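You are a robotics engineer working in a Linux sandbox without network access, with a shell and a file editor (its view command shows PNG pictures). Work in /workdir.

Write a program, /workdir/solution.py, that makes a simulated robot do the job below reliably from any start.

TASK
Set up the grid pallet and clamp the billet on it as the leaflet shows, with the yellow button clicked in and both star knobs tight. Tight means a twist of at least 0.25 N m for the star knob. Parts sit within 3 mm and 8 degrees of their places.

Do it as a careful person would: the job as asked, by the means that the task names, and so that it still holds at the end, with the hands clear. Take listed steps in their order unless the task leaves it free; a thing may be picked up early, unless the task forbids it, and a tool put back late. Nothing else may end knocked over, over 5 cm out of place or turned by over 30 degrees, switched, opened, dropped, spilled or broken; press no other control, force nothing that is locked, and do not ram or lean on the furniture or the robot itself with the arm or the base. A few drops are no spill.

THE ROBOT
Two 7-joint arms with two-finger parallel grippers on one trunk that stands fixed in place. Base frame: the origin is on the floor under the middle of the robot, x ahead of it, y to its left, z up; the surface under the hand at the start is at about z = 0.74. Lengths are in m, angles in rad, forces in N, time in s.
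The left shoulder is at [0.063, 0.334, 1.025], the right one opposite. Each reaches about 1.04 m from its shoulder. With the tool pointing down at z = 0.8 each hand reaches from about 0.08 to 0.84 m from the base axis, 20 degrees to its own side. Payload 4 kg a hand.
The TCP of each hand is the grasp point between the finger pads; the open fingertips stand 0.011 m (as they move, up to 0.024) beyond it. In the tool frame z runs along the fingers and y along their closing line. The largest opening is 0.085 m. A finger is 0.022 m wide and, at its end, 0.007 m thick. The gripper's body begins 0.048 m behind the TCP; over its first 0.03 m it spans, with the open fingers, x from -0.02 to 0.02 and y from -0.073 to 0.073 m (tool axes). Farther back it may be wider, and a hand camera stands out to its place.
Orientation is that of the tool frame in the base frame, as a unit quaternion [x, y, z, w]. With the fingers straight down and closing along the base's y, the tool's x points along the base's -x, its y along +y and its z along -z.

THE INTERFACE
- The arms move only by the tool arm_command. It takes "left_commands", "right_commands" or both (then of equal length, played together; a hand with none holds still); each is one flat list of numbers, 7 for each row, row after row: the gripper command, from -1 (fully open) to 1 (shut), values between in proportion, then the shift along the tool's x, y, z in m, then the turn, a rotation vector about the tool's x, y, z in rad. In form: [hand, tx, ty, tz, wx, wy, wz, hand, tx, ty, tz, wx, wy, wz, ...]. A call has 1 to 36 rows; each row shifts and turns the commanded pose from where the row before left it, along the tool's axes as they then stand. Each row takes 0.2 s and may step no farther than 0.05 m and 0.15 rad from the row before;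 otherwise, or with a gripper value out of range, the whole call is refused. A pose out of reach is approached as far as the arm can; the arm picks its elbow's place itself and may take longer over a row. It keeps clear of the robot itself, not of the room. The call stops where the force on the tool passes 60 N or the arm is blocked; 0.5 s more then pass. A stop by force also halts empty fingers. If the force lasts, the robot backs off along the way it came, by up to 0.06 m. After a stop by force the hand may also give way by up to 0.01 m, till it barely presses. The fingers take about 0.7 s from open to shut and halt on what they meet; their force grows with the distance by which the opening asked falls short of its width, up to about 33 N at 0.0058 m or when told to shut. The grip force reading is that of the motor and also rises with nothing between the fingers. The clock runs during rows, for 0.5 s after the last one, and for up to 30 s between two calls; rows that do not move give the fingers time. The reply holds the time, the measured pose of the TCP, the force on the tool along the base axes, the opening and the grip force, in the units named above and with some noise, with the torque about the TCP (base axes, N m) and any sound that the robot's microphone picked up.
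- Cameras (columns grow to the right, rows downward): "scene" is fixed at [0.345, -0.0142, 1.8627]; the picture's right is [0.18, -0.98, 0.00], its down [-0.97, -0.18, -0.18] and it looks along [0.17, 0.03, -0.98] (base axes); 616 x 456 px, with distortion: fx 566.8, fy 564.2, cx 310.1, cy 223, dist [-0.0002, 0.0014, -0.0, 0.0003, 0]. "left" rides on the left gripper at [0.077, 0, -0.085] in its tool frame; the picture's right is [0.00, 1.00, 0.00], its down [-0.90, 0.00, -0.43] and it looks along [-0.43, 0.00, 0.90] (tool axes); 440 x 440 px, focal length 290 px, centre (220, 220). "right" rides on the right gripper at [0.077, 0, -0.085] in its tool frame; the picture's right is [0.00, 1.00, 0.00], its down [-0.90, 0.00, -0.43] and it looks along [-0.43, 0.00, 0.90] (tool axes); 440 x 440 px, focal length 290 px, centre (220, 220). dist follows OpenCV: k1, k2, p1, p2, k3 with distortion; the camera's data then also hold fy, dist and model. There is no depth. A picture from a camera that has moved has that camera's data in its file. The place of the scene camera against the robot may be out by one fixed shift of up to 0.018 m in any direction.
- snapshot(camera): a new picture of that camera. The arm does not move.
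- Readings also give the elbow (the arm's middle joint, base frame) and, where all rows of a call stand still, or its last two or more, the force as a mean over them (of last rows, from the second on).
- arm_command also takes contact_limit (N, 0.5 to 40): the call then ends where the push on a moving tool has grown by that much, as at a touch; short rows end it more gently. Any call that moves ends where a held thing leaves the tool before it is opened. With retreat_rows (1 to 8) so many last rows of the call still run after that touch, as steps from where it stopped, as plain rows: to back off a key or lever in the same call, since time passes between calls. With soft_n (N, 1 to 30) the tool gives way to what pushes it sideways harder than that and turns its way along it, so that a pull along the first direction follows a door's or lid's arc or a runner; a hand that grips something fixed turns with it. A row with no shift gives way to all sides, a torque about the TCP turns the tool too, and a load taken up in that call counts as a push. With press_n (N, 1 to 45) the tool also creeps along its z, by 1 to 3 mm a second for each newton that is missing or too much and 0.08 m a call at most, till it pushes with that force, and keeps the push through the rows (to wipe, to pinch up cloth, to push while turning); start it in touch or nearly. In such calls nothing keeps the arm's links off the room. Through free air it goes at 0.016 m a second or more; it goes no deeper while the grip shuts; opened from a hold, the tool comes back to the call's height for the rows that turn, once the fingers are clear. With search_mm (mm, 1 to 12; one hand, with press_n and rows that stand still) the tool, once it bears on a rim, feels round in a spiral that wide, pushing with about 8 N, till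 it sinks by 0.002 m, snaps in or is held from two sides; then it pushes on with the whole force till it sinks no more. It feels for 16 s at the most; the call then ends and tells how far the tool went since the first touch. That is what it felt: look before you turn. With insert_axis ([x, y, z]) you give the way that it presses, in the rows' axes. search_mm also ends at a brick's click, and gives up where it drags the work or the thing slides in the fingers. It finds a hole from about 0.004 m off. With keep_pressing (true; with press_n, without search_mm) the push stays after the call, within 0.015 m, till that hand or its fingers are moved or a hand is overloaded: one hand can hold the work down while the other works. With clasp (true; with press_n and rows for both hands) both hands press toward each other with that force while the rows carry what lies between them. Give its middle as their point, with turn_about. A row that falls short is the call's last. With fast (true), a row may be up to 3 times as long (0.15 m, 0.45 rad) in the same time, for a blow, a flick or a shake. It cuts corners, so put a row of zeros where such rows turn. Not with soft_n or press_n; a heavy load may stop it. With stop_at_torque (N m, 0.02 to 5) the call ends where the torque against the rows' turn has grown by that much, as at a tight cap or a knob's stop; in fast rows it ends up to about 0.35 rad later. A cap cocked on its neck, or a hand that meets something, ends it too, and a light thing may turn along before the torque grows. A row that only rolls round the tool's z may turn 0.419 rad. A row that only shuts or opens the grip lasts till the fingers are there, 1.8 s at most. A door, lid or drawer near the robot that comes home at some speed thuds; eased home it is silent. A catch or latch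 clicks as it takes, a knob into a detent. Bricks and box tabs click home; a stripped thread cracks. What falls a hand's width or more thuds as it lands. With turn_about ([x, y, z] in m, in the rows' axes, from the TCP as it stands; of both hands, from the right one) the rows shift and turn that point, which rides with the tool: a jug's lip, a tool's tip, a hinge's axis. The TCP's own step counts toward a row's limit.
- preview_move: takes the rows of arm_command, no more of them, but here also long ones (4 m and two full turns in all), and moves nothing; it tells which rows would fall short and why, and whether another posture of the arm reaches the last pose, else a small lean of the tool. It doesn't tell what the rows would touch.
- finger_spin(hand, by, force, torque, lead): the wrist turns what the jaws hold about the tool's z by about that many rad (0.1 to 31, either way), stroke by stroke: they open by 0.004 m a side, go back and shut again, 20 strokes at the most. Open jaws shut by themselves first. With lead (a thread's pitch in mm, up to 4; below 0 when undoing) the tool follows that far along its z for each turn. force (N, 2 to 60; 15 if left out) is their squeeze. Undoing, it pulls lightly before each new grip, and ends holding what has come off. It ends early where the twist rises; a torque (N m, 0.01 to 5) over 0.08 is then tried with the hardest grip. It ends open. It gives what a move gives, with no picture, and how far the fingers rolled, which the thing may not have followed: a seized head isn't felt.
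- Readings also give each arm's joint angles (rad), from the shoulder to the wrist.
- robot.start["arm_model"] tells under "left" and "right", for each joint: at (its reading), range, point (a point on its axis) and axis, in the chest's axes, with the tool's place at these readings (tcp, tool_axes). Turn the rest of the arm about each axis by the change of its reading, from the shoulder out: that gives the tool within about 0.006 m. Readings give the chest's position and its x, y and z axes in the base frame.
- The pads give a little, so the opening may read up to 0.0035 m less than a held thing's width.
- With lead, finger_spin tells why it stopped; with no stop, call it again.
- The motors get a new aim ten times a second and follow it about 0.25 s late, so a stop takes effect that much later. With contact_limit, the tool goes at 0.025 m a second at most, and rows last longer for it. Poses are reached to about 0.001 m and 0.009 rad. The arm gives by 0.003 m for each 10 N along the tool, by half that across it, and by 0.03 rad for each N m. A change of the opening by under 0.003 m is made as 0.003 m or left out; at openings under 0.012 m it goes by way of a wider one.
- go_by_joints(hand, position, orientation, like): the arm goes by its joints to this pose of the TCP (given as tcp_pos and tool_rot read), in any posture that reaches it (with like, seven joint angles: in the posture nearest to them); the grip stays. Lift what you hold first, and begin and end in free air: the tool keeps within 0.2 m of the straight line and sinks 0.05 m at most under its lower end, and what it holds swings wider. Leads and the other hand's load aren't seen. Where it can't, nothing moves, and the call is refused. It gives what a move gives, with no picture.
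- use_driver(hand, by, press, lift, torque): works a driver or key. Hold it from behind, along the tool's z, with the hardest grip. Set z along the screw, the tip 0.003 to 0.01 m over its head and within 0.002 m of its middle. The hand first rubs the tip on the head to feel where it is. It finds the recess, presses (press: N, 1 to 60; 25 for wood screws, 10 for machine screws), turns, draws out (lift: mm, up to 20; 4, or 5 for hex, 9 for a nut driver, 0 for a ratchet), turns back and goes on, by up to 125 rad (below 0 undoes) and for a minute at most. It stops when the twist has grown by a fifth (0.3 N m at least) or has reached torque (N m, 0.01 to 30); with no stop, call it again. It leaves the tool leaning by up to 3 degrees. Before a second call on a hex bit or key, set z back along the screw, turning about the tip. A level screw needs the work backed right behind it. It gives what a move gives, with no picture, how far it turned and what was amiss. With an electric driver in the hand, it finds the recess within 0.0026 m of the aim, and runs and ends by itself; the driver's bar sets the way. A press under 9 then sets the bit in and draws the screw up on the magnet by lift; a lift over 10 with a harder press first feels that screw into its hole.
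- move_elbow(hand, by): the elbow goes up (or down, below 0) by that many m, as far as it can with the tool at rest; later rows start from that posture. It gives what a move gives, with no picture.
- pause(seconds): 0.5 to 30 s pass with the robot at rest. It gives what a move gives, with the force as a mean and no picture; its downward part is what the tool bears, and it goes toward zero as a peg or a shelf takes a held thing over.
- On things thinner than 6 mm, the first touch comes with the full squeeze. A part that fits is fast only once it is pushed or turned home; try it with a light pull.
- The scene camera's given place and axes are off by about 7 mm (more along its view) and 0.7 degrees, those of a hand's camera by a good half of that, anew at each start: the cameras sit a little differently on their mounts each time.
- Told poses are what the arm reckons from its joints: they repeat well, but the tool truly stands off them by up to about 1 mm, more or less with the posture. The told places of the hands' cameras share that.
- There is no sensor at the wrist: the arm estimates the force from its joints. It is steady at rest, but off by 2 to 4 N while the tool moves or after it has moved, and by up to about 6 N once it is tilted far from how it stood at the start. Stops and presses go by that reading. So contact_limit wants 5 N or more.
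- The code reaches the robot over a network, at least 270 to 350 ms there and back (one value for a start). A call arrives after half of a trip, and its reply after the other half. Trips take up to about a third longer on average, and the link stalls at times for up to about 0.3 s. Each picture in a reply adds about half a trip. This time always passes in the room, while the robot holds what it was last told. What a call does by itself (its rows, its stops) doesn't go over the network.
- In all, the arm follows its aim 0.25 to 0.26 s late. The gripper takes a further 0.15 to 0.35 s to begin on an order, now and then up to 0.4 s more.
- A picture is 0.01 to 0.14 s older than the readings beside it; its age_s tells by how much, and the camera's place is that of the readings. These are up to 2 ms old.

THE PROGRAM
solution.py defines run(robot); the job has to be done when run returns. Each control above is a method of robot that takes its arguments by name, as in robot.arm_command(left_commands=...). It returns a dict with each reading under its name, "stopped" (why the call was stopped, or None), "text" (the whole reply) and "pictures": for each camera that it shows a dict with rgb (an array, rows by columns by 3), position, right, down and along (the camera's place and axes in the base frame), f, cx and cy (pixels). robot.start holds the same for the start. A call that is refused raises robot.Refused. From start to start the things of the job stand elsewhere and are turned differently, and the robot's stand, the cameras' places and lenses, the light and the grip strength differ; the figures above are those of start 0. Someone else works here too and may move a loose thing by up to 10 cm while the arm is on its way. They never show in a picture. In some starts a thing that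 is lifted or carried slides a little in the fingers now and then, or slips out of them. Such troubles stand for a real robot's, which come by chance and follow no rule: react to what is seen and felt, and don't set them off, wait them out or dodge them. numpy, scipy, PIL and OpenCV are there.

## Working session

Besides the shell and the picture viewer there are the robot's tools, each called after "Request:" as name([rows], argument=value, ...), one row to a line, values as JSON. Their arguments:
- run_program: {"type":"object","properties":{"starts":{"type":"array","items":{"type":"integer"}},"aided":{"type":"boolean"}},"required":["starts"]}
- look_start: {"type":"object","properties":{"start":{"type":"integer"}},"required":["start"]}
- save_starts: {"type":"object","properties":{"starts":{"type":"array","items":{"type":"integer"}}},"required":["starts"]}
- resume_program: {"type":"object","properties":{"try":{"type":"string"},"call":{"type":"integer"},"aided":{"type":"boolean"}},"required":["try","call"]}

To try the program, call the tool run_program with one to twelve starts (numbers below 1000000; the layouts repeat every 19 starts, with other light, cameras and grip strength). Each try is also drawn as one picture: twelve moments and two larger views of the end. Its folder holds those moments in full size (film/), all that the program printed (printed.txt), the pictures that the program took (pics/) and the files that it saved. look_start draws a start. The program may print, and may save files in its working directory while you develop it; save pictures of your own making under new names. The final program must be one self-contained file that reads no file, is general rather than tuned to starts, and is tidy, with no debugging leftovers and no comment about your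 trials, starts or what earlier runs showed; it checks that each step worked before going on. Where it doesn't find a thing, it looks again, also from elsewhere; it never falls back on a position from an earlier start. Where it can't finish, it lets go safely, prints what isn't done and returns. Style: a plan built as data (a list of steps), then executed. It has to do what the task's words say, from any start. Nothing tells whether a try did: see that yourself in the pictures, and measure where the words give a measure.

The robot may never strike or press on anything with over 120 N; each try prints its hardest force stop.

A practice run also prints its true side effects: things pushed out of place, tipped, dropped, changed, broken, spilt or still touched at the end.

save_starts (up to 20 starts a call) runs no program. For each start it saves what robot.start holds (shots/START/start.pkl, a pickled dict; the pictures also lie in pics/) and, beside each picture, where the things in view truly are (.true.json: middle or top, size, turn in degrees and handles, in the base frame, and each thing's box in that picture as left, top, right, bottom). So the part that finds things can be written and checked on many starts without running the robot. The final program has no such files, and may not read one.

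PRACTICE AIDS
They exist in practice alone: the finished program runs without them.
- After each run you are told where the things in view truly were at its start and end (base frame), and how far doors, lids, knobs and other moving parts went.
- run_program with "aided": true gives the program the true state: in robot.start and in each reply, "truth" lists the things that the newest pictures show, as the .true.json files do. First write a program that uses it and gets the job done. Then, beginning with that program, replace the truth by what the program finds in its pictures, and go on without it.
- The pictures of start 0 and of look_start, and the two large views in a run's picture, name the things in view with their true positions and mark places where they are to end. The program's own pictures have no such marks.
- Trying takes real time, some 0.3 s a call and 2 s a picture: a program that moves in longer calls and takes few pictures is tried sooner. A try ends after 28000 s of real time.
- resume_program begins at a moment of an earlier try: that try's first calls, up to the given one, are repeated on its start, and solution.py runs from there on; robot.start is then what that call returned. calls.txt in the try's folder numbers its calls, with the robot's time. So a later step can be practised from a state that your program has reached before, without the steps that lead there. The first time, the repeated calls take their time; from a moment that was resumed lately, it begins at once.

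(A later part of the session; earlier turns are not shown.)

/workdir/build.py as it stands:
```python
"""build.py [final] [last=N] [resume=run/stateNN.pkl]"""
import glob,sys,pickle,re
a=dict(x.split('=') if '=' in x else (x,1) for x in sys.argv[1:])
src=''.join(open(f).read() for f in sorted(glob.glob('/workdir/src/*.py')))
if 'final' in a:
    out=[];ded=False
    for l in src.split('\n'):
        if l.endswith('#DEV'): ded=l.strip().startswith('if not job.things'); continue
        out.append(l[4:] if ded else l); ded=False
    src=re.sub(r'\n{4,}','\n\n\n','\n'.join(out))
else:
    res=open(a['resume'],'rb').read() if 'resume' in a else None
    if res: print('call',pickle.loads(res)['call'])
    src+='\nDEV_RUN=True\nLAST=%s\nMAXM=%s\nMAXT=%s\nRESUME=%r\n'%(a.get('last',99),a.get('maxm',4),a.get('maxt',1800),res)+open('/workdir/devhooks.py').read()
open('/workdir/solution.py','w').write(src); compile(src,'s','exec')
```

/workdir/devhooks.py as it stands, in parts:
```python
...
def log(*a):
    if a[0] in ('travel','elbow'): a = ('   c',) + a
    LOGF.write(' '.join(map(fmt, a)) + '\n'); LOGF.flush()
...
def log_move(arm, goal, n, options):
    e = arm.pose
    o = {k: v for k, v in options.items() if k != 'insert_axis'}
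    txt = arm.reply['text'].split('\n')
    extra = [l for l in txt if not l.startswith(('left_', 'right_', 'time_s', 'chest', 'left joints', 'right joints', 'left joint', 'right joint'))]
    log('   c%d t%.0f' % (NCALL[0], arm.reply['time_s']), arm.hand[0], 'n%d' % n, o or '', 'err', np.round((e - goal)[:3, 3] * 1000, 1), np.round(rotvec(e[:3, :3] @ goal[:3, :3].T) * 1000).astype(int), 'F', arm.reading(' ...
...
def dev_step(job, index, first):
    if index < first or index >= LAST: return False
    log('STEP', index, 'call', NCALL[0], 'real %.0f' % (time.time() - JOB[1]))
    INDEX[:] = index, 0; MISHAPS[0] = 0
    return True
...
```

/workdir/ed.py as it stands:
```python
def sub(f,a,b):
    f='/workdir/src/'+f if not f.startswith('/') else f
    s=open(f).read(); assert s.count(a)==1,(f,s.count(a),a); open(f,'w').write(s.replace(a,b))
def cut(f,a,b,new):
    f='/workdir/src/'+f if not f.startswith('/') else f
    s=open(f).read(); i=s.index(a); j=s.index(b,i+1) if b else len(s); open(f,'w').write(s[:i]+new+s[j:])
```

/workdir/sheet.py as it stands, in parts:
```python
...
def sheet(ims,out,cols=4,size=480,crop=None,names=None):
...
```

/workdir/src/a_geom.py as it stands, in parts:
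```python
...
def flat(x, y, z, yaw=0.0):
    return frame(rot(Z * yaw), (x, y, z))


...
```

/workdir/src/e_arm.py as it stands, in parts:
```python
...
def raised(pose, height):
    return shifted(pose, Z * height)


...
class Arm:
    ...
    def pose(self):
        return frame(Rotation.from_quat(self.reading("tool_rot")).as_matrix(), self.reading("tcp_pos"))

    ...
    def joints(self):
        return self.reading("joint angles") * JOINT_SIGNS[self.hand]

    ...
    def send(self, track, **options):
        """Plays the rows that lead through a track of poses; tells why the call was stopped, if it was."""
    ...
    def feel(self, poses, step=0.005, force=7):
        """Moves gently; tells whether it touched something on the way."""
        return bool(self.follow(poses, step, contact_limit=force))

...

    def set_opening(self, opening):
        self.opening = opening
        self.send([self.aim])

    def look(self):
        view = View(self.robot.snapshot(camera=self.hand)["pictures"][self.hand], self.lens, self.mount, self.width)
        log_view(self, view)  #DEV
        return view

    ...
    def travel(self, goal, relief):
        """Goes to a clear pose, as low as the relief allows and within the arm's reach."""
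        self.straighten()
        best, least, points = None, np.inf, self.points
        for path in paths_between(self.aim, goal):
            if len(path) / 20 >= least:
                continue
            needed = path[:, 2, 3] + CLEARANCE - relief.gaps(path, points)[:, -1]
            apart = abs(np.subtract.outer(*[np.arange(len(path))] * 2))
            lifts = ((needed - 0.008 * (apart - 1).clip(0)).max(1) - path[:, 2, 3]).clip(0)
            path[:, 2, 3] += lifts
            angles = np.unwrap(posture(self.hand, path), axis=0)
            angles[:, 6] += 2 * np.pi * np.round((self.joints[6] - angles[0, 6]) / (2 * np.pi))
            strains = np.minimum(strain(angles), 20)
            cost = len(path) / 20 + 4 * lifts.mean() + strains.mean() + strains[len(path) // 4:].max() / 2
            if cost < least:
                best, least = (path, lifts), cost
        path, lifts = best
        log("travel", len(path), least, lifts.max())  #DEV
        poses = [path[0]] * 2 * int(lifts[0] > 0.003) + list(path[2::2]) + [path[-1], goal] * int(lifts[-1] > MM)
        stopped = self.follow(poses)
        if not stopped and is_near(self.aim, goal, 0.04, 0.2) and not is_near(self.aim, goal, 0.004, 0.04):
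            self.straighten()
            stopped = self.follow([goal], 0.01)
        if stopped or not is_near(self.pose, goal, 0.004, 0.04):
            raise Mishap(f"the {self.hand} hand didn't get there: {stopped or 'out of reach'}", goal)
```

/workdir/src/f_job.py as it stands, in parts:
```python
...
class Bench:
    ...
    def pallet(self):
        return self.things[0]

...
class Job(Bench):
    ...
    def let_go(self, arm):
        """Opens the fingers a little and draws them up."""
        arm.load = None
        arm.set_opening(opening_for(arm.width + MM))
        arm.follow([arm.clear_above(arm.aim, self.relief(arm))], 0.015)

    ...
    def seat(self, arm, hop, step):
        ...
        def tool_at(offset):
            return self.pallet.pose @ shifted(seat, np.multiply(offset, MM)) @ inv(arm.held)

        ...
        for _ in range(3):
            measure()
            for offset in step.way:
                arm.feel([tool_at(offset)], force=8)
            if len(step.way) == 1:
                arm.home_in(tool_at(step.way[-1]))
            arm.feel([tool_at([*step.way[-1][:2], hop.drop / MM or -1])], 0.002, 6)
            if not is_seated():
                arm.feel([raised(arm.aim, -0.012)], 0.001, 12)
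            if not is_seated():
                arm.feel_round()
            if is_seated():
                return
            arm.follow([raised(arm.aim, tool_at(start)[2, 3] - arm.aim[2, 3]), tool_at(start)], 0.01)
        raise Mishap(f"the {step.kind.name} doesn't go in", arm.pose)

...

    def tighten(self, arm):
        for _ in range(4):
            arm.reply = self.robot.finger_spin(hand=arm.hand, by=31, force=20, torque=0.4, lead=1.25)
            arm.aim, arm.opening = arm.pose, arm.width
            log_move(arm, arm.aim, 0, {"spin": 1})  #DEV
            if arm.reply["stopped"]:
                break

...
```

```bash
cd /workdir; export OMP_NUM_THREADS=1 OPENBLAS_NUM_THREADS=1; python3 - <<'E'
from ed import *
sub('e_arm.py','''    def set_opening(self''','''    def roll_to(self, angle, **options):
        """Rolls the tool till the last joint stands at that angle."""
        turn = angle - self.joints[6]
        count = int(abs(turn) / 0.4) + 1
        self.send([self.aim @ flat(0, 0, 0, turn * (row + 1) / count) for row in range(count)], **options)

    def set_opening(self''')
sub('e_arm.py','''+ list(path[2::2]) + [path[-1], goal] * int(lifts[-1] > MM)''','''+ list(path[2::2]) + [path[-1]] * int(lifts[-1] > MM) + [goal] * 2''')
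sub('f_job.py','''                arm.feel([raised(arm.aim, -0.012)], 0.001, 12)
''','''                arm.feel([raised(arm.aim, tool_at([0, 0, -5])[2, 3] - arm.aim[2, 3])], 0.0015, 12)
''')
sub('f_job.py','''    def tighten(self, arm):
''','''    def start_thread(self, arm):
        arm.feel([raised(arm.aim, -0.012)], 0.001, 6)
        z0 = arm.pose[2, 3]
        log("thread touch", (inv(self.pallet.pose) @ arm.pose @ arm.held)[:3, 3] * 1000)
        for angle in (-2.8, -1.0, 1.0, 2.8):
            arm.roll_to(angle, press_n=6)
            log("thread", (inv(self.pallet.pose) @ arm.pose @ arm.held)[:3, 3] * 1000)
        t = arm.feel([raised(arm.aim, 0.010)], 0.001, 10)
        log("thread pull", t, (inv(self.pallet.pose) @ arm.pose @ arm.held)[:3, 3] * 1000)
        arm.look()
        arm.load = None
        arm.reply = self.robot.finger_spin(hand=arm.hand, by=6, force=20, torque=0.4, lead=1.25)
        arm.aim, arm.opening = arm.pose, arm.width
        log_move(arm, arm.aim, 0, {"spin": 1})  #DEV
        log("thread spun", (inv(self.pallet.pose) @ arm.pose @ arm.held)[:3, 3] * 1000)

    def tighten(self, arm):
''')
sub('f_job.py','''                arm.load = None
                self.tighten(arm)
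''','''                self.start_thread(arm)
''')
sub('/workdir/devhooks.py','if index < first or index >= LAST','if index < max(first, FIRST) or index >= LAST')
sub('/workdir/build.py',"LAST=%s","FIRST=%s\\nLAST=%s")
sub('/workdir/build.py',"%(a.get('last',99)","%(a.get('first',0),a.get('last',99)")
E
python3 build.py maxm=3 maxt=1200 first=16
```

```text
(no output)
```

Request:
run_program(starts=[2,7,8])

```text
start 2: the program ran to its end; ended at 905 s after 376 calls; force stops 0; side effects: none; picture: runs/018_start2/film.png
truly, at the start (base frame, m): grid pallet middle [0.569, -0.073, 0.788], turned -92.0 degrees; rest pad middle [0.435, 0.15, 0.751], turned -173.0 degrees; rest pad middle [0.484, 0.243, 0.751], turned 73.0 degrees; rest pad middle [0.34, 0.082, 0.751], turned -16.0 degrees; rest pad middle [0.402, 0.014, 0.751], turned 65.0 degrees; stop pin middle [0.351, -0.256, 0.76], turned -126.0 degrees; stop pin middle [0.689, -0.292, 0.76], turned -16.0 degrees; stop pin middle [0.6, -0.229, 0.76], turned 38.0 degrees; heel post middle [0.485, 0.297, 0.764], turned 37.0 degrees; heel post middle [0.339, 0.039, 0.764], turned -36.0 degrees; aluminium billet middle [0.397, -0.109, 0.752], turned -159.0 degrees; side jaw middle [0.738, -0.397, 0.755], turned -22.0 degrees; strap clamp middle [0.515, 0.113, 0.747], turned 120.0 degrees; thick washer middle [0.739, 0.208, 0.744], turned -58.0 degrees; strap clamp middle [0.811, 0.153, 0.747], turned 53.0 degrees; thick washer middle [0.543, 0.384, 0.744], turned -60.0 degrees
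truly, at the end (base frame, m): grid pallet middle [0.511, -0.126, 0.788], turned -123.0 degrees; rest pad middle [0.435, 0.15, 0.751], turned -173.0 degrees; rest pad middle [0.484, 0.243, 0.751], turned 73.0 degrees; rest pad middle [0.34, 0.082, 0.751], turned -16.0 degrees; rest pad middle [0.402, 0.014, 0.751], turned 65.0 degrees; stop pin middle [0.351, -0.256, 0.76], turned -126.0 degrees; stop pin middle [0.689, -0.292, 0.76], turned -16.0 degrees; stop pin middle [0.6, -0.229, 0.76], turned 38.0 degrees; heel post middle [0.485, 0.297, 0.764], turned 37.0 degrees; heel post middle [0.339, 0.039, 0.764], turned -36.0 degrees; aluminium billet middle [0.344, -0.099, 0.752], turned -156.0 degrees; side jaw middle [0.738, -0.397, 0.755], turned -22.0 degrees; strap clamp middle [0.515, 0.113, 0.747], turned 120.0 degrees; thick washer middle [0.739, 0.208, 0.744], turned -58.0 degrees; strap clamp middle [0.811, 0.153, 0.747], turned 53.0 degrees; thick washer middle [0.543, 0.384, 0.744], turned -60.0 degrees
star knob on F3: the star knob slipped out of the fingers
star knob on F3: no star knob is to be seen
not done: star knob on F3

start 7: the program ran to its end; ended at 935 s after 374 calls; force stops 0; side effects: none; picture: runs/018_start7/film.png
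truly, at the start (base frame, m): grid pallet middle [0.584, -0.011, 0.788], turned -92.0 degrees; rest pad middle [0.712, 0.306, 0.751], turned 136.0 degrees; rest pad middle [0.715, 0.405, 0.751], turned 55.0 degrees; rest pad middle [0.403, 0.412, 0.751], turned 77.0 degrees; rest pad middle [0.489, 0.266, 0.751], turned -96.0 degrees; stop pin middle [0.584, -0.378, 0.76], turned 175.0 degrees; stop pin middle [0.707, -0.085, 0.76], turned -106.0 degrees; stop pin middle [0.659, -0.153, 0.76], turned -2.0 degrees; heel post middle [0.444, 0.44, 0.764], turned -171.0 degrees; heel post middle [0.528, 0.281, 0.764], turned -52.0 degrees; aluminium billet middle [0.435, 0.18, 0.752], turned 116.0 degrees; side jaw middle [0.406, -0.033, 0.755], turned -87.0 degrees; strap clamp middle [0.74, 0.128, 0.747], turned 128.0 degrees; thick washer middle [0.612, 0.402, 0.744], turned 137.0 degrees; strap clamp middle [0.544, 0.475, 0.747], turned 123.0 degrees; thick washer middle [0.408, 0.291, 0.744], turned 43.0 degrees
truly, at the end (base frame, m): grid pallet middle [0.64, -0.037, 0.788], turned -65.0 degrees; rest pad middle [0.712, 0.306, 0.751], turned 136.0 degrees; rest pad middle [0.715, 0.405, 0.751], turned 55.0 degrees; rest pad middle [0.403, 0.412, 0.751], turned 77.0 degrees; rest pad middle [0.489, 0.266, 0.751], turned -96.0 degrees; stop pin middle [0.584, -0.378, 0.76], turned 175.0 degrees; stop pin middle [0.754, -0.066, 0.76], turned -121.0 degrees; stop pin middle [0.663, -0.159, 0.761], turned -8.0 degrees; heel post middle [0.444, 0.44, 0.764], turned -171.0 degrees; heel post middle [0.528, 0.281, 0.764], turned -52.0 degrees; aluminium billet middle [0.435, 0.18, 0.752], turned 116.0 degrees; side jaw middle [0.406, -0.033, 0.755], turned -87.0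 degrees; strap clamp middle [0.74, 0.128, 0.747], turned 128.0 degrees; thick washer middle [0.612, 0.402, 0.744], turned 137.0 degrees; strap clamp middle [0.544, 0.475, 0.747], turned 123.0 degrees; thick washer middle [0.408, 0.291, 0.744], turned 43.0 degrees
star knob on F3: the star knob slipped out of the fingers
star knob on F3: no star knob is to be seen
not done: star knob on F3

start 8: the program ran to its end; ended at 605 s after 261 calls; force stops 0; side effects: none; picture: runs/018_start8/film.png
truly, at the start (base frame, m): grid pallet middle [0.576, 0.021, 0.788], turned -93.0 degrees; rest pad middle [0.338, 0.091, 0.751], turned -17.0 degrees; rest pad middle [0.352, 0.329, 0.751], turned -130.0 degrees; rest pad middle [0.692, 0.339, 0.751], turned 28.0 degrees; rest pad middle [0.534, 0.436, 0.751], turned -168.0 degrees; stop pin middle [0.339, -0.2, 0.76], turned 151.0 degrees; stop pin middle [0.39, -0.206, 0.76], turned 174.0 degrees; stop pin middle [0.42, -0.355, 0.76], turned 58.0 degrees; heel post middle [0.654, 0.422, 0.764], turned 48.0 degrees; heel post middle [0.524, 0.212, 0.764], turned 63.0 degrees; aluminium billet middle [0.406, 0.214, 0.752], turned 12.0 degrees; side jaw middle [0.411, -0.073, 0.755], turned -13.0 degrees; strap clamp middle [0.481, 0.327, 0.747], turned -46.0 degrees; thick washer middle [0.398, 0.143, 0.744], turned -160.0 degrees; strap clamp middle [0.46, 0.466, 0.747], turned 22.0 degrees; thick washer middle [0.838, 0.263, 0.744], turned 105.0 degrees
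truly, at the end (base frame, m): grid pallet middle [0.564, 0.019, 0.788], turned -87.0 degrees; rest pad middle [0.338, 0.091, 0.751], turned -17.0 degrees; rest pad middle [0.352, 0.329, 0.751], turned -130.0 degrees; rest pad middle [0.692, 0.339, 0.751], turned 28.0 degrees; rest pad middle [0.534, 0.436, 0.751], turned -168.0 degrees; stop pin middle [0.339, -0.2, 0.76], turned 151.0 degrees; stop pin middle [0.39, -0.206, 0.76], turned 174.0 degrees; stop pin middle [0.42, -0.355, 0.76], turned 58.0 degrees; heel post middle [0.654, 0.422, 0.764], turned 48.0 degrees; heel post middle [0.524, 0.212, 0.764], turned 63.0 degrees; aluminium billet middle [0.406, 0.214, 0.752], turned 12.0 degrees; side jaw middle [0.411, -0.073, 0.755], turned -13.0 degrees; strap clamp middle [0.481, 0.327, 0.747], turned -46.0 degrees; thick washer middle [0.398, 0.143, 0.744], turned -160.0 degrees; strap clamp middle [0.46, 0.466, 0.747], turned 22.0 degrees; thick washer middle [0.838, 0.263, 0.744], turned 105.0 degrees
star knob on B3: the star knob slipped out of the fingers
star knob on B3: the star knob isn't where it was
star knob on B3: the left hand didn't get there: out of reach
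not done: star knob on B3
```

```bash
cd /workdir; for s in 2 7 8; do echo == $s; sed -n '/STEP 16/,$p' runs/018_start$s/log.txt | grep -E 'HOP|thread|press_n|spin|MISHAP|seated|held|limit.: 10' | uniq | cut -c1-210 | head -34; done
```

```text
== 2
HOP c38 star knob B3 right last cost 3.1 from [ 0.494 -0.479  0.751] [-82.  -0.  -0.] to [ 0.573 -0.014  0.835] [148.   0.   0.] w35
 fit#1 held star knob s0.72 d [-1.1  0.1  0.1] r [ 0.  -0.1  0. ]
 fit#3 held star knob s0.74 d [-0.4 -0.   0.4] r [-0.  -0.2 -0. ]
seated at [-0.621 -0.446 -0.207]
thread touch [-59.812  -0.518  65.894]
   c57 t135 r n4 {'press_n': 6} err [ 1.2  0.  -2.6] [ -1  -3 -27] F [-1.  1.  6.] w34.8 q [ 0.1  1.1  1.1  1.1 -1.   1.4 -2.7] 
thread [-61.759   0.54   63.297]
   c58 t138 r n5 {'press_n': 6} err [-0.5 -0.2 -0.5] [ 9 -1 28] F [-1.  2.  5.] w32.8 q [ 0.2  1.   0.8  1.1 -0.7  1.3 -1.2] 
thread [-59.195  -0.096  62.789]
   c59 t142 r n6 {'press_n': 6} err [ 0.3 -0.4 -0.2] [-1 -2 -1] F [-0. -2.  6.] w32.8 q [ 0.4  0.9  0.3  1.1 -0.2  1.1  0.7] 
thread [-60.029  -2.527  62.599]
   c60 t146 r n6 {'press_n': 6} err [-0.4 -0.2 -0.4] [-4 -2  1] F [-1. -2.  6.] w32.8 q [ 0.7  0.9 -0.2  1.2  0.2  1.1  2.5] 
thread [-61.418  -0.421  62.204]
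   c61 t149 r n11 {'contact_limit': 10} err [ -0.5   0.2 -10.2] [-3  1 -3] F [-1. -1.  2.] w32.8 q [ 0.7  0.9 -0.2  1.2  0.2  1.1  2.5] row 11 (right hand): touch
thread pull True [-61.52   -0.941  61.999]
   c63 t181 r n0 {'spin': 1} err [0. 0. 0.] [0 0 0] F [-1.  2.  2.] w48.8 q [ 0.7  0.9 -0.4  1.2  0.3  1.1  2.2] fingers rolled: 6.004 | strokes: 3
thread spun [-61.351  -2.024  61.516]
HOP c65 star knob F3 right last cost 3.4 from [ 0.706 -0.058  0.751] [111.   0.   0.] to [ 0.568 -0.133  0.835] [28. -0. -0.] w35
 fit#6 held star knob s0.76 d [ 0.2 -0.   0.5] r [ 0.   0.6 -0. ]
 fit#8 held star knob s0.77 d [-0.1 -0.   0.2] r [ 0.   0.3 -0.1]
seated at [-0.383 -0.281  0.313]
thread touch [60.067 -0.071 70.313]
   c85 t224 r n7 {'press_n': 6} err [ 7.  -5.9 -5.7] [ -5 -15   1] F [10. -4.  2.] w0.0 q [ 0.1  0.8  0.4  1.4 -0.3  1.1 -2.4] 
MISHAP the star knob slipped out of the fingers
   c86 t227 r n5 {'contact_limit': 20} err [-4.7  3.6 -8.7] [-4  4  4] F [-1.  2.  1.] w0.0 q [ 0.2  0.8  0.4  1.4 -0.3  1.1 -2.4] row 5 (right hand): the held thing left the tool
== 7
HOP c39 star knob B3 right last cost 3.1 from [ 0.517 -0.354  0.751] [-28.   0.   0.] to [0.588 0.051 0.834] [28. -0.  0.] w35
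 fit#1 held star knob s0.74 d [-0.2 -0.   0.4] r [-0.1  0.4  0.1]
 fit#3 held star knob s0.75 d [-0.2  0.1  0.3] r [-0.  -0.6  0.1]
seated at [0.511 0.55  0.906]
thread touch [-60.346   0.447  70.907]
   c58 t135 r n8 {'press_n': 6} err [0.  0.7 0.9] [ 2 -4 -1] F [1. 1. 6.] w32.8 q [ 0.3  1.1  1.   0.9 -0.8  1.4 -2.6] 
thread [-61.986   1.411  71.018]
   c59 t138 r n5 {'press_n': 6} err [ 1.5 -1.5 -0.1] [1 1 2] F [ 1. -0.  5.] w32.8 q [ 0.4  1.1  0.7  0.9 -0.6  1.3 -1.1] 
thread [-59.596   2.825  70.904]
   c60 t142 r n6 {'press_n': 6} err [ 0.2  0.2 -0.1] [-3 -1  1] F [ 1. -2.  5.] w32.8 q [ 0.5  1.   0.2  0.9 -0.2  1.3  0.8] 
thread [-60.185   1.985  70.804]
   c61 t146 r n5 {'press_n': 6} err [-0.3 -0.4  0.1] [ 3 -5  2] F [2. 1. 5.] w32.8 q [ 0.7  1.  -0.2  0.9  0.2  1.3  2.6] 
thread [-60.57    2.684  70.918]
   c62 t149 r n11 {'contact_limit': 10} err [-1.7  0.5 -4.9] [-1 13  0] F [ 1.  2. -1.] w32.8 q [ 0.7  1.  -0.2  0.9  0.2  1.3  2.6] 
thread pull False [-60.974   0.608  76.015]
   c64 t182 r n0 {'spin': 1} err [0. 0. 0.] [0 0 0] F [2. 0. 0.] w48.8 q [ 0.7  1.  -0.3  0.9  0.3  1.3  2.3] fingers rolled: 6.004 | strokes: 3
thread spun [-59.204   0.233  75.106]
HOP c66 star knob F3 right last cost 3.1 from [ 0.704 -0.36   0.751] [-40.   0.   0.] to [ 0.583 -0.069  0.834] [-32.   0.  -0.] w35
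 fit#6 held star knob s0.75 d [-0.3 -0.   0.2] r [-0.  -0.4  0. ]
 fit#8 held star knob s0.74 d [-0.2 -0.   0.2] r [-0.  -0.2  0. ]
seated at [-0.366 -0.478 -0.553]
thread touch [60.974 -1.36  65.647]
   c83 t218 r n10 {'press_n': 6} err [-4.4 12.8 -3.1] [  22    8 -883] F [-1. -0. -1.] w0.0 q [ 0.1  0.9  0.7  1.2 -0.6  1.2 -1.5] row 9 (right hand): the held thing left the tool
MISHAP the star knob slipped out of the fingers
== 8
HOP c38 star knob B3 right last cost 3.1 from [ 0.607 -0.39   0.751] [41.  0.  0.] to [0.58  0.082 0.834] [147.   0.   0.] w35
 fit#1 held star knob s0.83 d [ 0.6 -0.   0.7] r [ 0.  -0.6 -0. ]
 fit#3 held star knob s0.83 d [-0.2 -0.   0.3] r [ 0.  -0.4 -0. ]
seated at [-0.138 -1.161 -1.149]
thread touch [-59.503   0.169  65.549]
   c60 t137 r n3 {'press_n': 6} err [ 4.7 -0.9 -5.4] [ -2  -9 -16] F [-0.  2. -2.] w0.0 q [ 0.6  1.   0.3  0.8 -0.2  1.3 -2.7] row 3 (right hand): the held thing left the tool
MISHAP the star knob slipped out of the fingers
HOP c221 star knob B3 left last cost 3.3 from [0.714 0.087 0.75 ] [39.  0. -0.] to [0.582 0.081 0.835] [27.  0. -0.] w35
MISHAP the star knob isn't where it was
HOP c233 star knob B3 left last cost 3.1 from [0.701 0.179 0.75 ] [-84.   0.  -0.] to [0.582 0.081 0.835] [27.  0. -0.] w35
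MISHAP the left hand didn't get there: out of reach
 fit#7 held star knob s0.82 d [-0.2  0.1  0.6] r [ 0.   0.7 -0. ]
```

```bash
cd /workdir; for s in 2 7; do echo == $s; sed -n '/STEP 17/,$p' runs/018_start$s/log.txt | sed -n '/thread touch/,$p' | grep -v -E 'travel|elbow' | cut -c1-200 | head -12;  done; sed -n '/thread touch/,$p' runs/018_start8/log.txt | grep -v -E 'travel|elbow' | cut -c1-200 | head -8; grep -B3 'thread touch' runs/018_start[278]/log.txt | grep 'limit' | cut -c1-200
```

```text
== 2
thread touch [60.067 -0.071 70.313]
   c85 t224 r n7 {'press_n': 6} err [ 7.  -5.9 -5.7] [ -5 -15   1] F [10. -4.  2.] w0.0 q [ 0.1  0.8  0.4  1.4 -0.3  1.1 -2.4] 
MISHAP the star knob slipped out of the fingers
   c86 t227 r n5 {'contact_limit': 20} err [-4.7  3.6 -8.7] [-4  4  4] F [-1.  2.  1.] w0.0 q [ 0.2  0.8  0.4  1.4 -0.3  1.1 -2.4] row 5 (right hand): the held thing left the tool
   c87 t228 r n1 {'contact_limit': 20} err [ 0.3 -0.5  0.2] [ 0  0 -2] F [-1.  1.  1.] w0.0 q [ 0.2  0.8  0.4  1.4 -0.3  1.1 -2.4] 
   c88 t231 r n11  err [-0.4 -0.2 -0.3] [-3 -2  0] F [2. 0. 2.] w85.2 q [ 0.2  0.7  0.2  1.3  0.1  1.1 -1.5] 
   c90 t235 r n13  err [0.4 0.4 0.6] [-2 -2 -6] F [-1.  1.  4.] w85.2 q [ 0.5  0.4 -0.2  1.9  0.2  0.5 -0.2] 
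   c92 t240 r n13  err [-0.5 -0.2 -0. ] [ 0  6 -2] F [0. 1. 3.] w85.2 q [ 0.9  0.7 -0.8  1.4  0.3  1.2  1.2] 
   c95 t253 r n14  err [-0.9  0.3  0. ] [-4  3  1] F [-0.  2.  2.] w85.2 q [-0.4  0.2 -0.3  1.6  0.1  1.2 -0.3] 
   c96 t257 l n16  err [-0.5 -0.5 -1.2] [ 3  1 -3] F [ 1. -0.  1.] w85.2 q [-0.5  0.8 -0.2  1.4  0.4  1.1 -2. ] 
   c98 t262 l n16  err [-0.1  0.3  0.2] [2 1 0] F [ 0. -2. -1.] w85.2 q [-0.1  0.7 -0.7  1.7  0.7  0.8 -0.6] 
   c101 t268 l n12  err [0.1 0.2 0. ] [ 2  3 -1] F [-0. -1. -1.] w85.2 q [ 0.   0.9 -0.7  1.4  0.4  1.   1.2] 
== 7
thread touch [60.974 -1.36  65.647]
   c83 t218 r n10 {'press_n': 6} err [-4.4 12.8 -3.1] [  22    8 -883] F [-1. -0. -1.] w0.0 q [ 0.1  0.9  0.7  1.2 -0.6  1.2 -1.5] row 9 (right hand): the held thing left the tool
MISHAP the star knob slipped out of the fingers
   c84 t221 r n5 {'contact_limit': 20} err [-0.1 -0.1 -0.3] [ 0  0 -2] F [ 2.  0. -1.] w0.0 q [ 0.1  0.9  0.7  1.2 -0.6  1.2 -1.5] 
   c85 t223 r n1 {'contact_limit': 20} err [ 0.8 -0.6  0.1] [-1 -2 -2] F [ 1.  1. -1.] w0.0 q [ 0.1  0.9  0.7  1.2 -0.6  1.2 -1.5] 
   c87 t227 r n6  err [-0.  -0.7 -0.5] [-2 -1  3] F [1. 2. 1.] w85.2 q [ 0.4  0.7  0.1  1.2  0.2  1.2 -1.5] 
   c89 t232 r n13  err [-0.3  0.1  0.7] [-1 -3  1] F [ 1.  1. -1.] w85.2 q [ 0.7  0.5 -0.4  1.7  0.3  0.6 -0.3] 
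   c91 t236 r n13  err [-0.6 -0.2 -0.8] [ 1  1 -1] F [-0.  2. -1.] w85.2 q [ 1.   0.8 -0.9  1.2  0.4  1.3  1.1] 
   c94 t250 r n22  err [0.5 0.2 0.1] [ 4  1 -4] F [1. 2. 0.] w85.2 q [-0.1  0.9  0.6  1.3 -0.3  1.  -1.2] 
   c97 t255 r n8  err [0.1 0.4 0.4] [ 1 -1  2] F [2. 3. 1.] w85.2 q [-0.3  0.8  0.5  1.8  0.5  0.4 -1.6] 
   c100 t264 r n24  err [-1.9 14.6 11.6] [ 27 -25  24] F [-6. 13. 16.] w84.8 q [ 1.   1.  -1.1  1.4  0.7  1.2  1. ] 
   c102 t268 r n2  err [ 0.7 13.7 11.4] [ 21 -19  22] F [-8. 26. 25.] w84.0 q [ 0.6  0.8 -0.1  1.3 -0.1  1.   1.6] 
thread touch [-59.503   0.169  65.549]
   c60 t137 r n3 {'press_n': 6} err [ 4.7 -0.9 -5.4] [ -2  -9 -16] F [-0.  2. -2.] w0.0 q [ 0.6  1.   0.3  0.8 -0.2  1.3 -2.7] row 3 (right hand): the held thing left the tool
MISHAP the star knob slipped out of the fingers
   c61 t140 r n6 {'contact_limit': 20} err [0.1 0.  0.6] [0 0 0] F [-0.  1. -2.] w0.0 q [ 0.6  1.   0.3  0.8 -0.2  1.4 -2.7] 
   c62 t141 r n1 {'contact_limit': 20} err [ 0.  -0.2 -0.3] [0 0 0] F [-0.  1. -2.] w0.0 q [ 0.6  1.   0.3  0.8 -0.2  1.4 -2.7] 
   c63 t148 r n30  err [-3.   0.1 -1.2] [ 5 -3 -3] F [ 0.  0. -1.] w0.0 q [-0.1  0.2 -0.7  1.7  0.2  1.2 -0.4] 
   c65 t153 l n15  err [-1.5 -0.7 -0. ] [-2  5 -2] F [ 0. -2. -1.] w85.0 q [-0.7  0.7  0.4  1.2 -0.1  1.2 -1.3] 
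   c67 t157 l n13  err [-0.7 -0.5 -0.1] [-1  2 -4] F [ 1.  0. -1.] w85.0 q [-0.4  0.5 -0.1  1.7  0.1  0.5 -0.1] 
runs/018_start2/log.txt-   c56 t132 r n13 {'contact_limit': 6} err [-0.2  0.   8.4] [ 2 -3  1] F [ 0. -2.  0.] w32.8 q [ 0.2  1.1  1.   1.1 -0.8  1.3 -1.5] row 10 (right hand): touch
runs/018_start2/log.txt-   c84 t220 r n13 {'contact_limit': 6} err [ 0.   0.1 12.5] [ 1 -4 10] F [-2.  0.  2.] w32.8 q [ 0.5  0.7 -0.3  1.4  0.2  1.1 -0.3] row 6 (right hand): touch
runs/018_start7/log.txt-   c57 t129 r n12 {'contact_limit': 6} err [ 0.2 -0.1 12.8] [ 3  2 -4] F [2. 1. 2.] w32.8 q [ 0.4  1.   0.5  0.9 -0.4  1.3  0.3] row 6 (right hand): touch
runs/018_start7/log.txt-   c82 t212 r n12 {'contact_limit': 6} err [-1.  -0.8  8.4] [ 5  5 -2] F [-0. -0.  1.] w32.8 q [ 0.4  0.8  0.1  1.2 -0.   1.1  1. ] row 4 (right hand): touch
runs/018_start8/log.txt-   c59 t135 r n12 {'contact_limit': 6} err [0.1 0.2 8.6] [-1 -3 -3] F [-0.  1. -0.] w32.8 q [ 0.6  1.   0.1  0.8 -0.1  1.3 -1.9] row 4 (right hand): touch
```

```bash
cd /workdir; cat sheet.py; python3 - <<'E'
from sheet import sheet
from PIL import Image
import glob,os
ims=[]
for s,c in ((2,(62,83,88)),(7,(63,81,86)),(8,(57,62))):
    fs=sorted(glob.glob('runs/018_start%d/pics/*.png'%s),key=lambda f:int(os.path.basename(f).split('_')[0]))
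    n=[int(os.path.basename(f).split('_')[0]) for f in fs]
    print(s,[x for x in n if 50<x<100])
E
```

```text
import pickle,sys,numpy as np
from PIL import Image, ImageDraw
def sheet(ims,out,cols=4,size=480,crop=None,names=None):
    rows=(len(ims)+cols-1)//cols
    S=Image.new('RGB',(size*cols,size*rows))
    for i,a in enumerate(ims):
        im=Image.fromarray(a) if isinstance(a,np.ndarray) else a
        if crop: im=im.crop(crop)
        im=im.resize((size,int(size*im.size[1]/im.size[0])),Image.LANCZOS)
        ImageDraw.Draw(im).text((3,3),str(i)+' '+(names[i] if names else ''),fill=(255,255,0))
        S.paste(im,((i%cols)*size,(i//cols)*size))
    S.save(out)
2 [53, 57, 66, 68, 79, 86, 89, 97, 99]
7 [54, 58, 67, 69, 81, 87, 90, 98]
8 [56, 59, 68, 70, 85, 88, 90, 94, 98]
```

```bash
cd /workdir; python3 - <<'E'
from sheet import sheet
from PIL import Image
import glob,os
ims=[];names=[]
for s,c in ((2,(66,86,89,97)),(7,(67,87,90,98)),(8,(59,68,70,85))):
    for n in c:
        f=glob.glob('runs/018_start%d/pics/%03d_*.png'%(s,n))[0]; ims.append(Image.open(f).convert('RGB')); names.append('%d %d'%(s,n))
sheet(ims,'v/a.png',4,350,names=names)
E
```

```text
(no output)
```

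View /workdir/v/a.png

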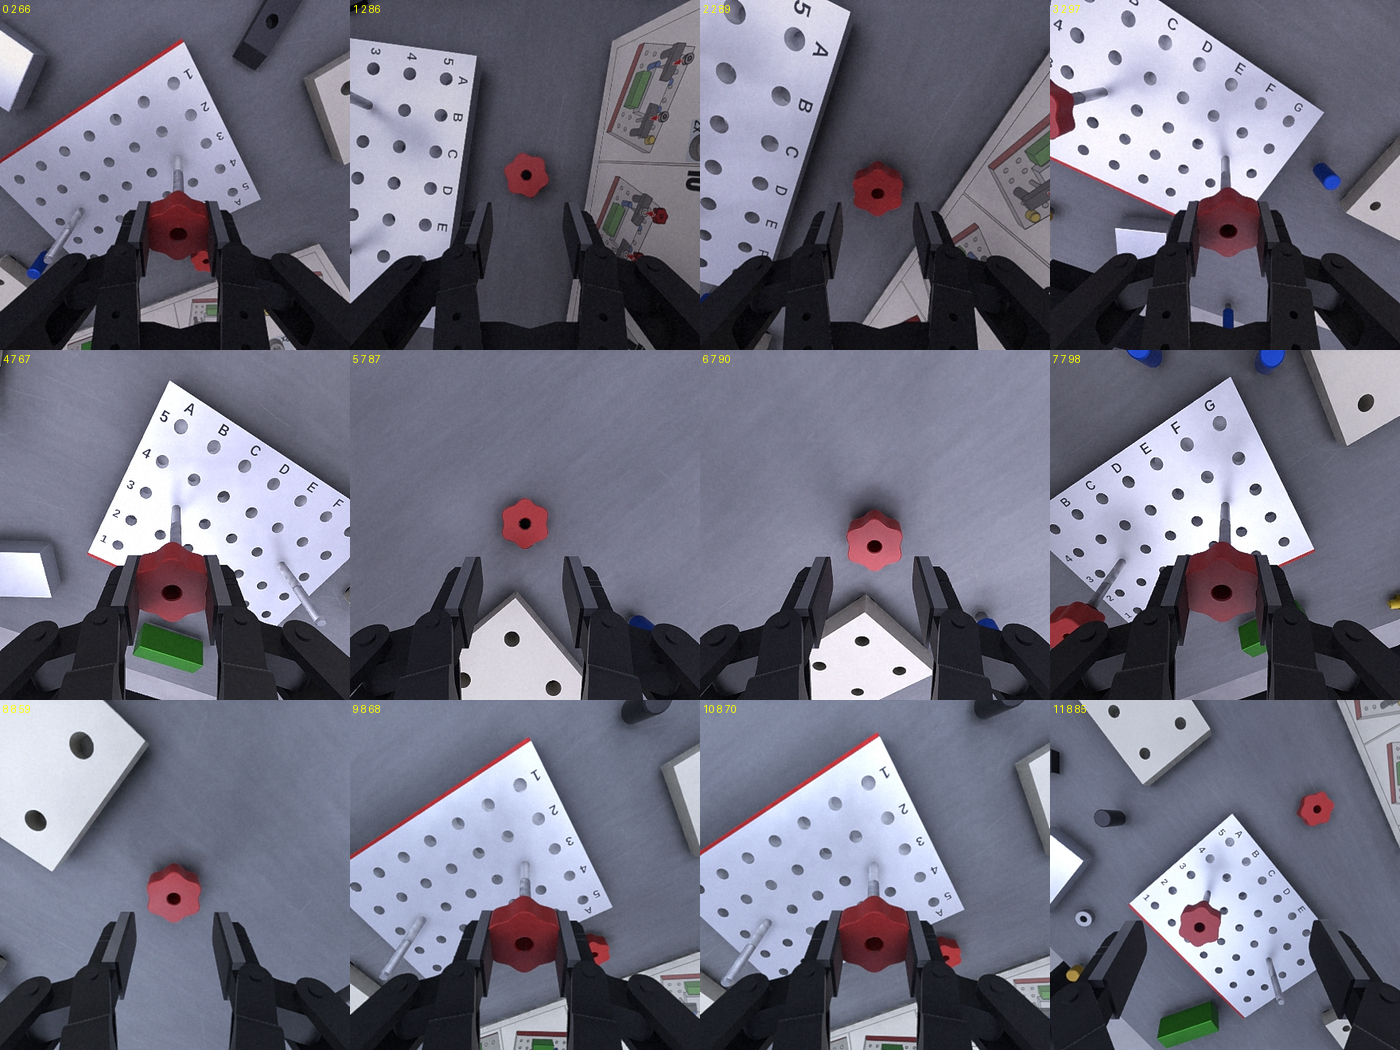

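```bash
cd /workdir; grep -B14 "didn't get there" runs/018_start8/log.txt | cut -c1-190; grep -A3 "def __call__\|def finger_spin" -r /workdir/start0 2>/dev/null | head; sed -n 1,200p src/b_shapes2.py | head -45
```

```text
   c travel 11 0.579 0.000
   c235 t552 l n7  err [-0.3  0.6  1.4] [6 3 1] F [ 0. -1. -0.] w43.3 q [ 0.1  1.  -0.3  1.1 -0.3  1.   1.6] 
   c travel 9 0.450 0.001
   c237 t554 l n6  err [-0.3  0.6 -0.3] [6 3 0] F [1. 1. 1.] w43.3 q [-0.2  1.1  0.   0.9 -0.   1.2  1.2] 
 fit#6 sight star knob s0.89 d [ 0.5  0.1 -0.3] r [ 0.  -0.2 -0.4]
   c239 t557 l n6 {'contact_limit': 7} err [-0.   0.2  0.2] [7 3 1] F [ 0. -1.  1.] w43.3 q [-0.2  1.1  0.   0.9  0.   1.2  1.2] 
   c240 t559 l n5 {'contact_limit': 7} err [ 0.3  0.6 -0.6] [7 3 1] F [1. 1. 0.] w43.3 q [-0.2  1.1  0.   0.9  0.   1.1  1.2] 
   c241 t561 l n1  err [0.1 0.2 0.1] [7 0 1] F [1. 1. 0.] w32.8 q [-0.2  1.1  0.   0.9  0.   1.1  1.2] 
   c242 t563 l n3  err [-0.1  0.3  0.9] [7 0 1] F [ 2.  0. -1.] w32.8 q [-0.2  1.1  0.   0.9  0.   1.1  1.2] 
   c243 t564 l n3  err [-0.  -0.1 -0.1] [7 3 1] F [ 1.  0. -1.] w32.8 q [-0.2  1.1  0.   0.9  0.   1.2  1.2] 
   c travel 29 1.462 0.015
   c244 t569 l n16  err [5.2 3.2 1.6] [ 13 -18   7] F [11.  1. -2.] w32.8 q [-0.7  0.8  0.5  1.3 -0.3  1.2 -0.7] 
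   c elbow [-0.634  0.792  0.372  1.25  -0.271  1.141 -0.74 ]
   c246 t571 l n1  err [-4.2 -4.1  1.3] [-3  7 -5] F [3. 0. 3.] w32.8 q [-0.6  0.8  0.4  1.3 -0.3  1.2 -0.7] 
MISHAP the left hand didn't get there: out of reach


FULL_OPENING = 0.085
PIECES_IN_VIEW = 9
BOX_CORNERS = np.array([[x, y, z] for x in (0, 1) for y in (0, 1) for z in (0, 1)])


def fingertip(opening):
    """How far the fingertips stand beyond the TCP."""
    return np.sqrt(0.0575 ** 2 - (opening / 2 - 0.0057) ** 2) - 0.033


def gripper(opening):
    """The hand as boxes in the tool frame, each by its eight corners, the fingers first."""
    inner, tip = opening / 2 / MM, fingertip(opening) / MM
    crank = 0.8 * (1 - opening / FULL_OPENING) - 0.119
    knuckle = np.array([30.6, -83.5]) + 31.7 * np.array([np.cos(crank), np.sin(crank)])

    def link(a, b, width, thickness):
        along = np.subtract(b, a)
        across = unit(along)[::-1] * [thickness, -thickness]
        return np.c_[(BOX_CORNERS[:, 0] - 0.5) * width,
                     a + BOX_CORNERS[:, 2:] * along + (BOX_CORNERS[:, 1:2] - 0.5) * across]

    finger = [link((inner + 3.75, tip - 38), (inner + 3.75, tip), 22, 7.5),
              link((inner + 19, tip - 50), (inner + 7, tip - 8), 20, 13),
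              link((13.2, -77.5), (inner + 10, tip - 40), 39, 12),
              link(knuckle - [0, 6], (inner + 25, tip - 43), 27, 14)]
    rest = [link((0, -78), (0, -48), 40, 56), link((0, -150), (0, -78), 76, 82),
            link((0, -360), (0, -150), 90, 90), link((0, -118), (0, -72), 30, 42) - [41, 0, 0],
            link((0, -124), (0, -76), 66, 34) + [68, 0, 0]]
    return np.array(finger + [piece * [1, -1, 1] for piece in finger] + rest) * MM


def finger_pad(side):
    """The edges of the dark inner face of a wide open finger."""
    starts = np.array([(11, 43.85, -23), (-11, 42.55, -23), (-8, 42.55, 11.2)]) * [MM, side * MM, MM]
    spans, outward = np.array([31 * Z, 31 * Z, 16 * X]) * MM, np.array([X, -X, Z])
    return edge_samples(starts, starts + spans, [-side * Y] * 3, side * Y + 0.01 * outward, BLACK, 1.0)


FINGER_PADS = Shape([], [finger_pad(1), finger_pad(-1)])
```

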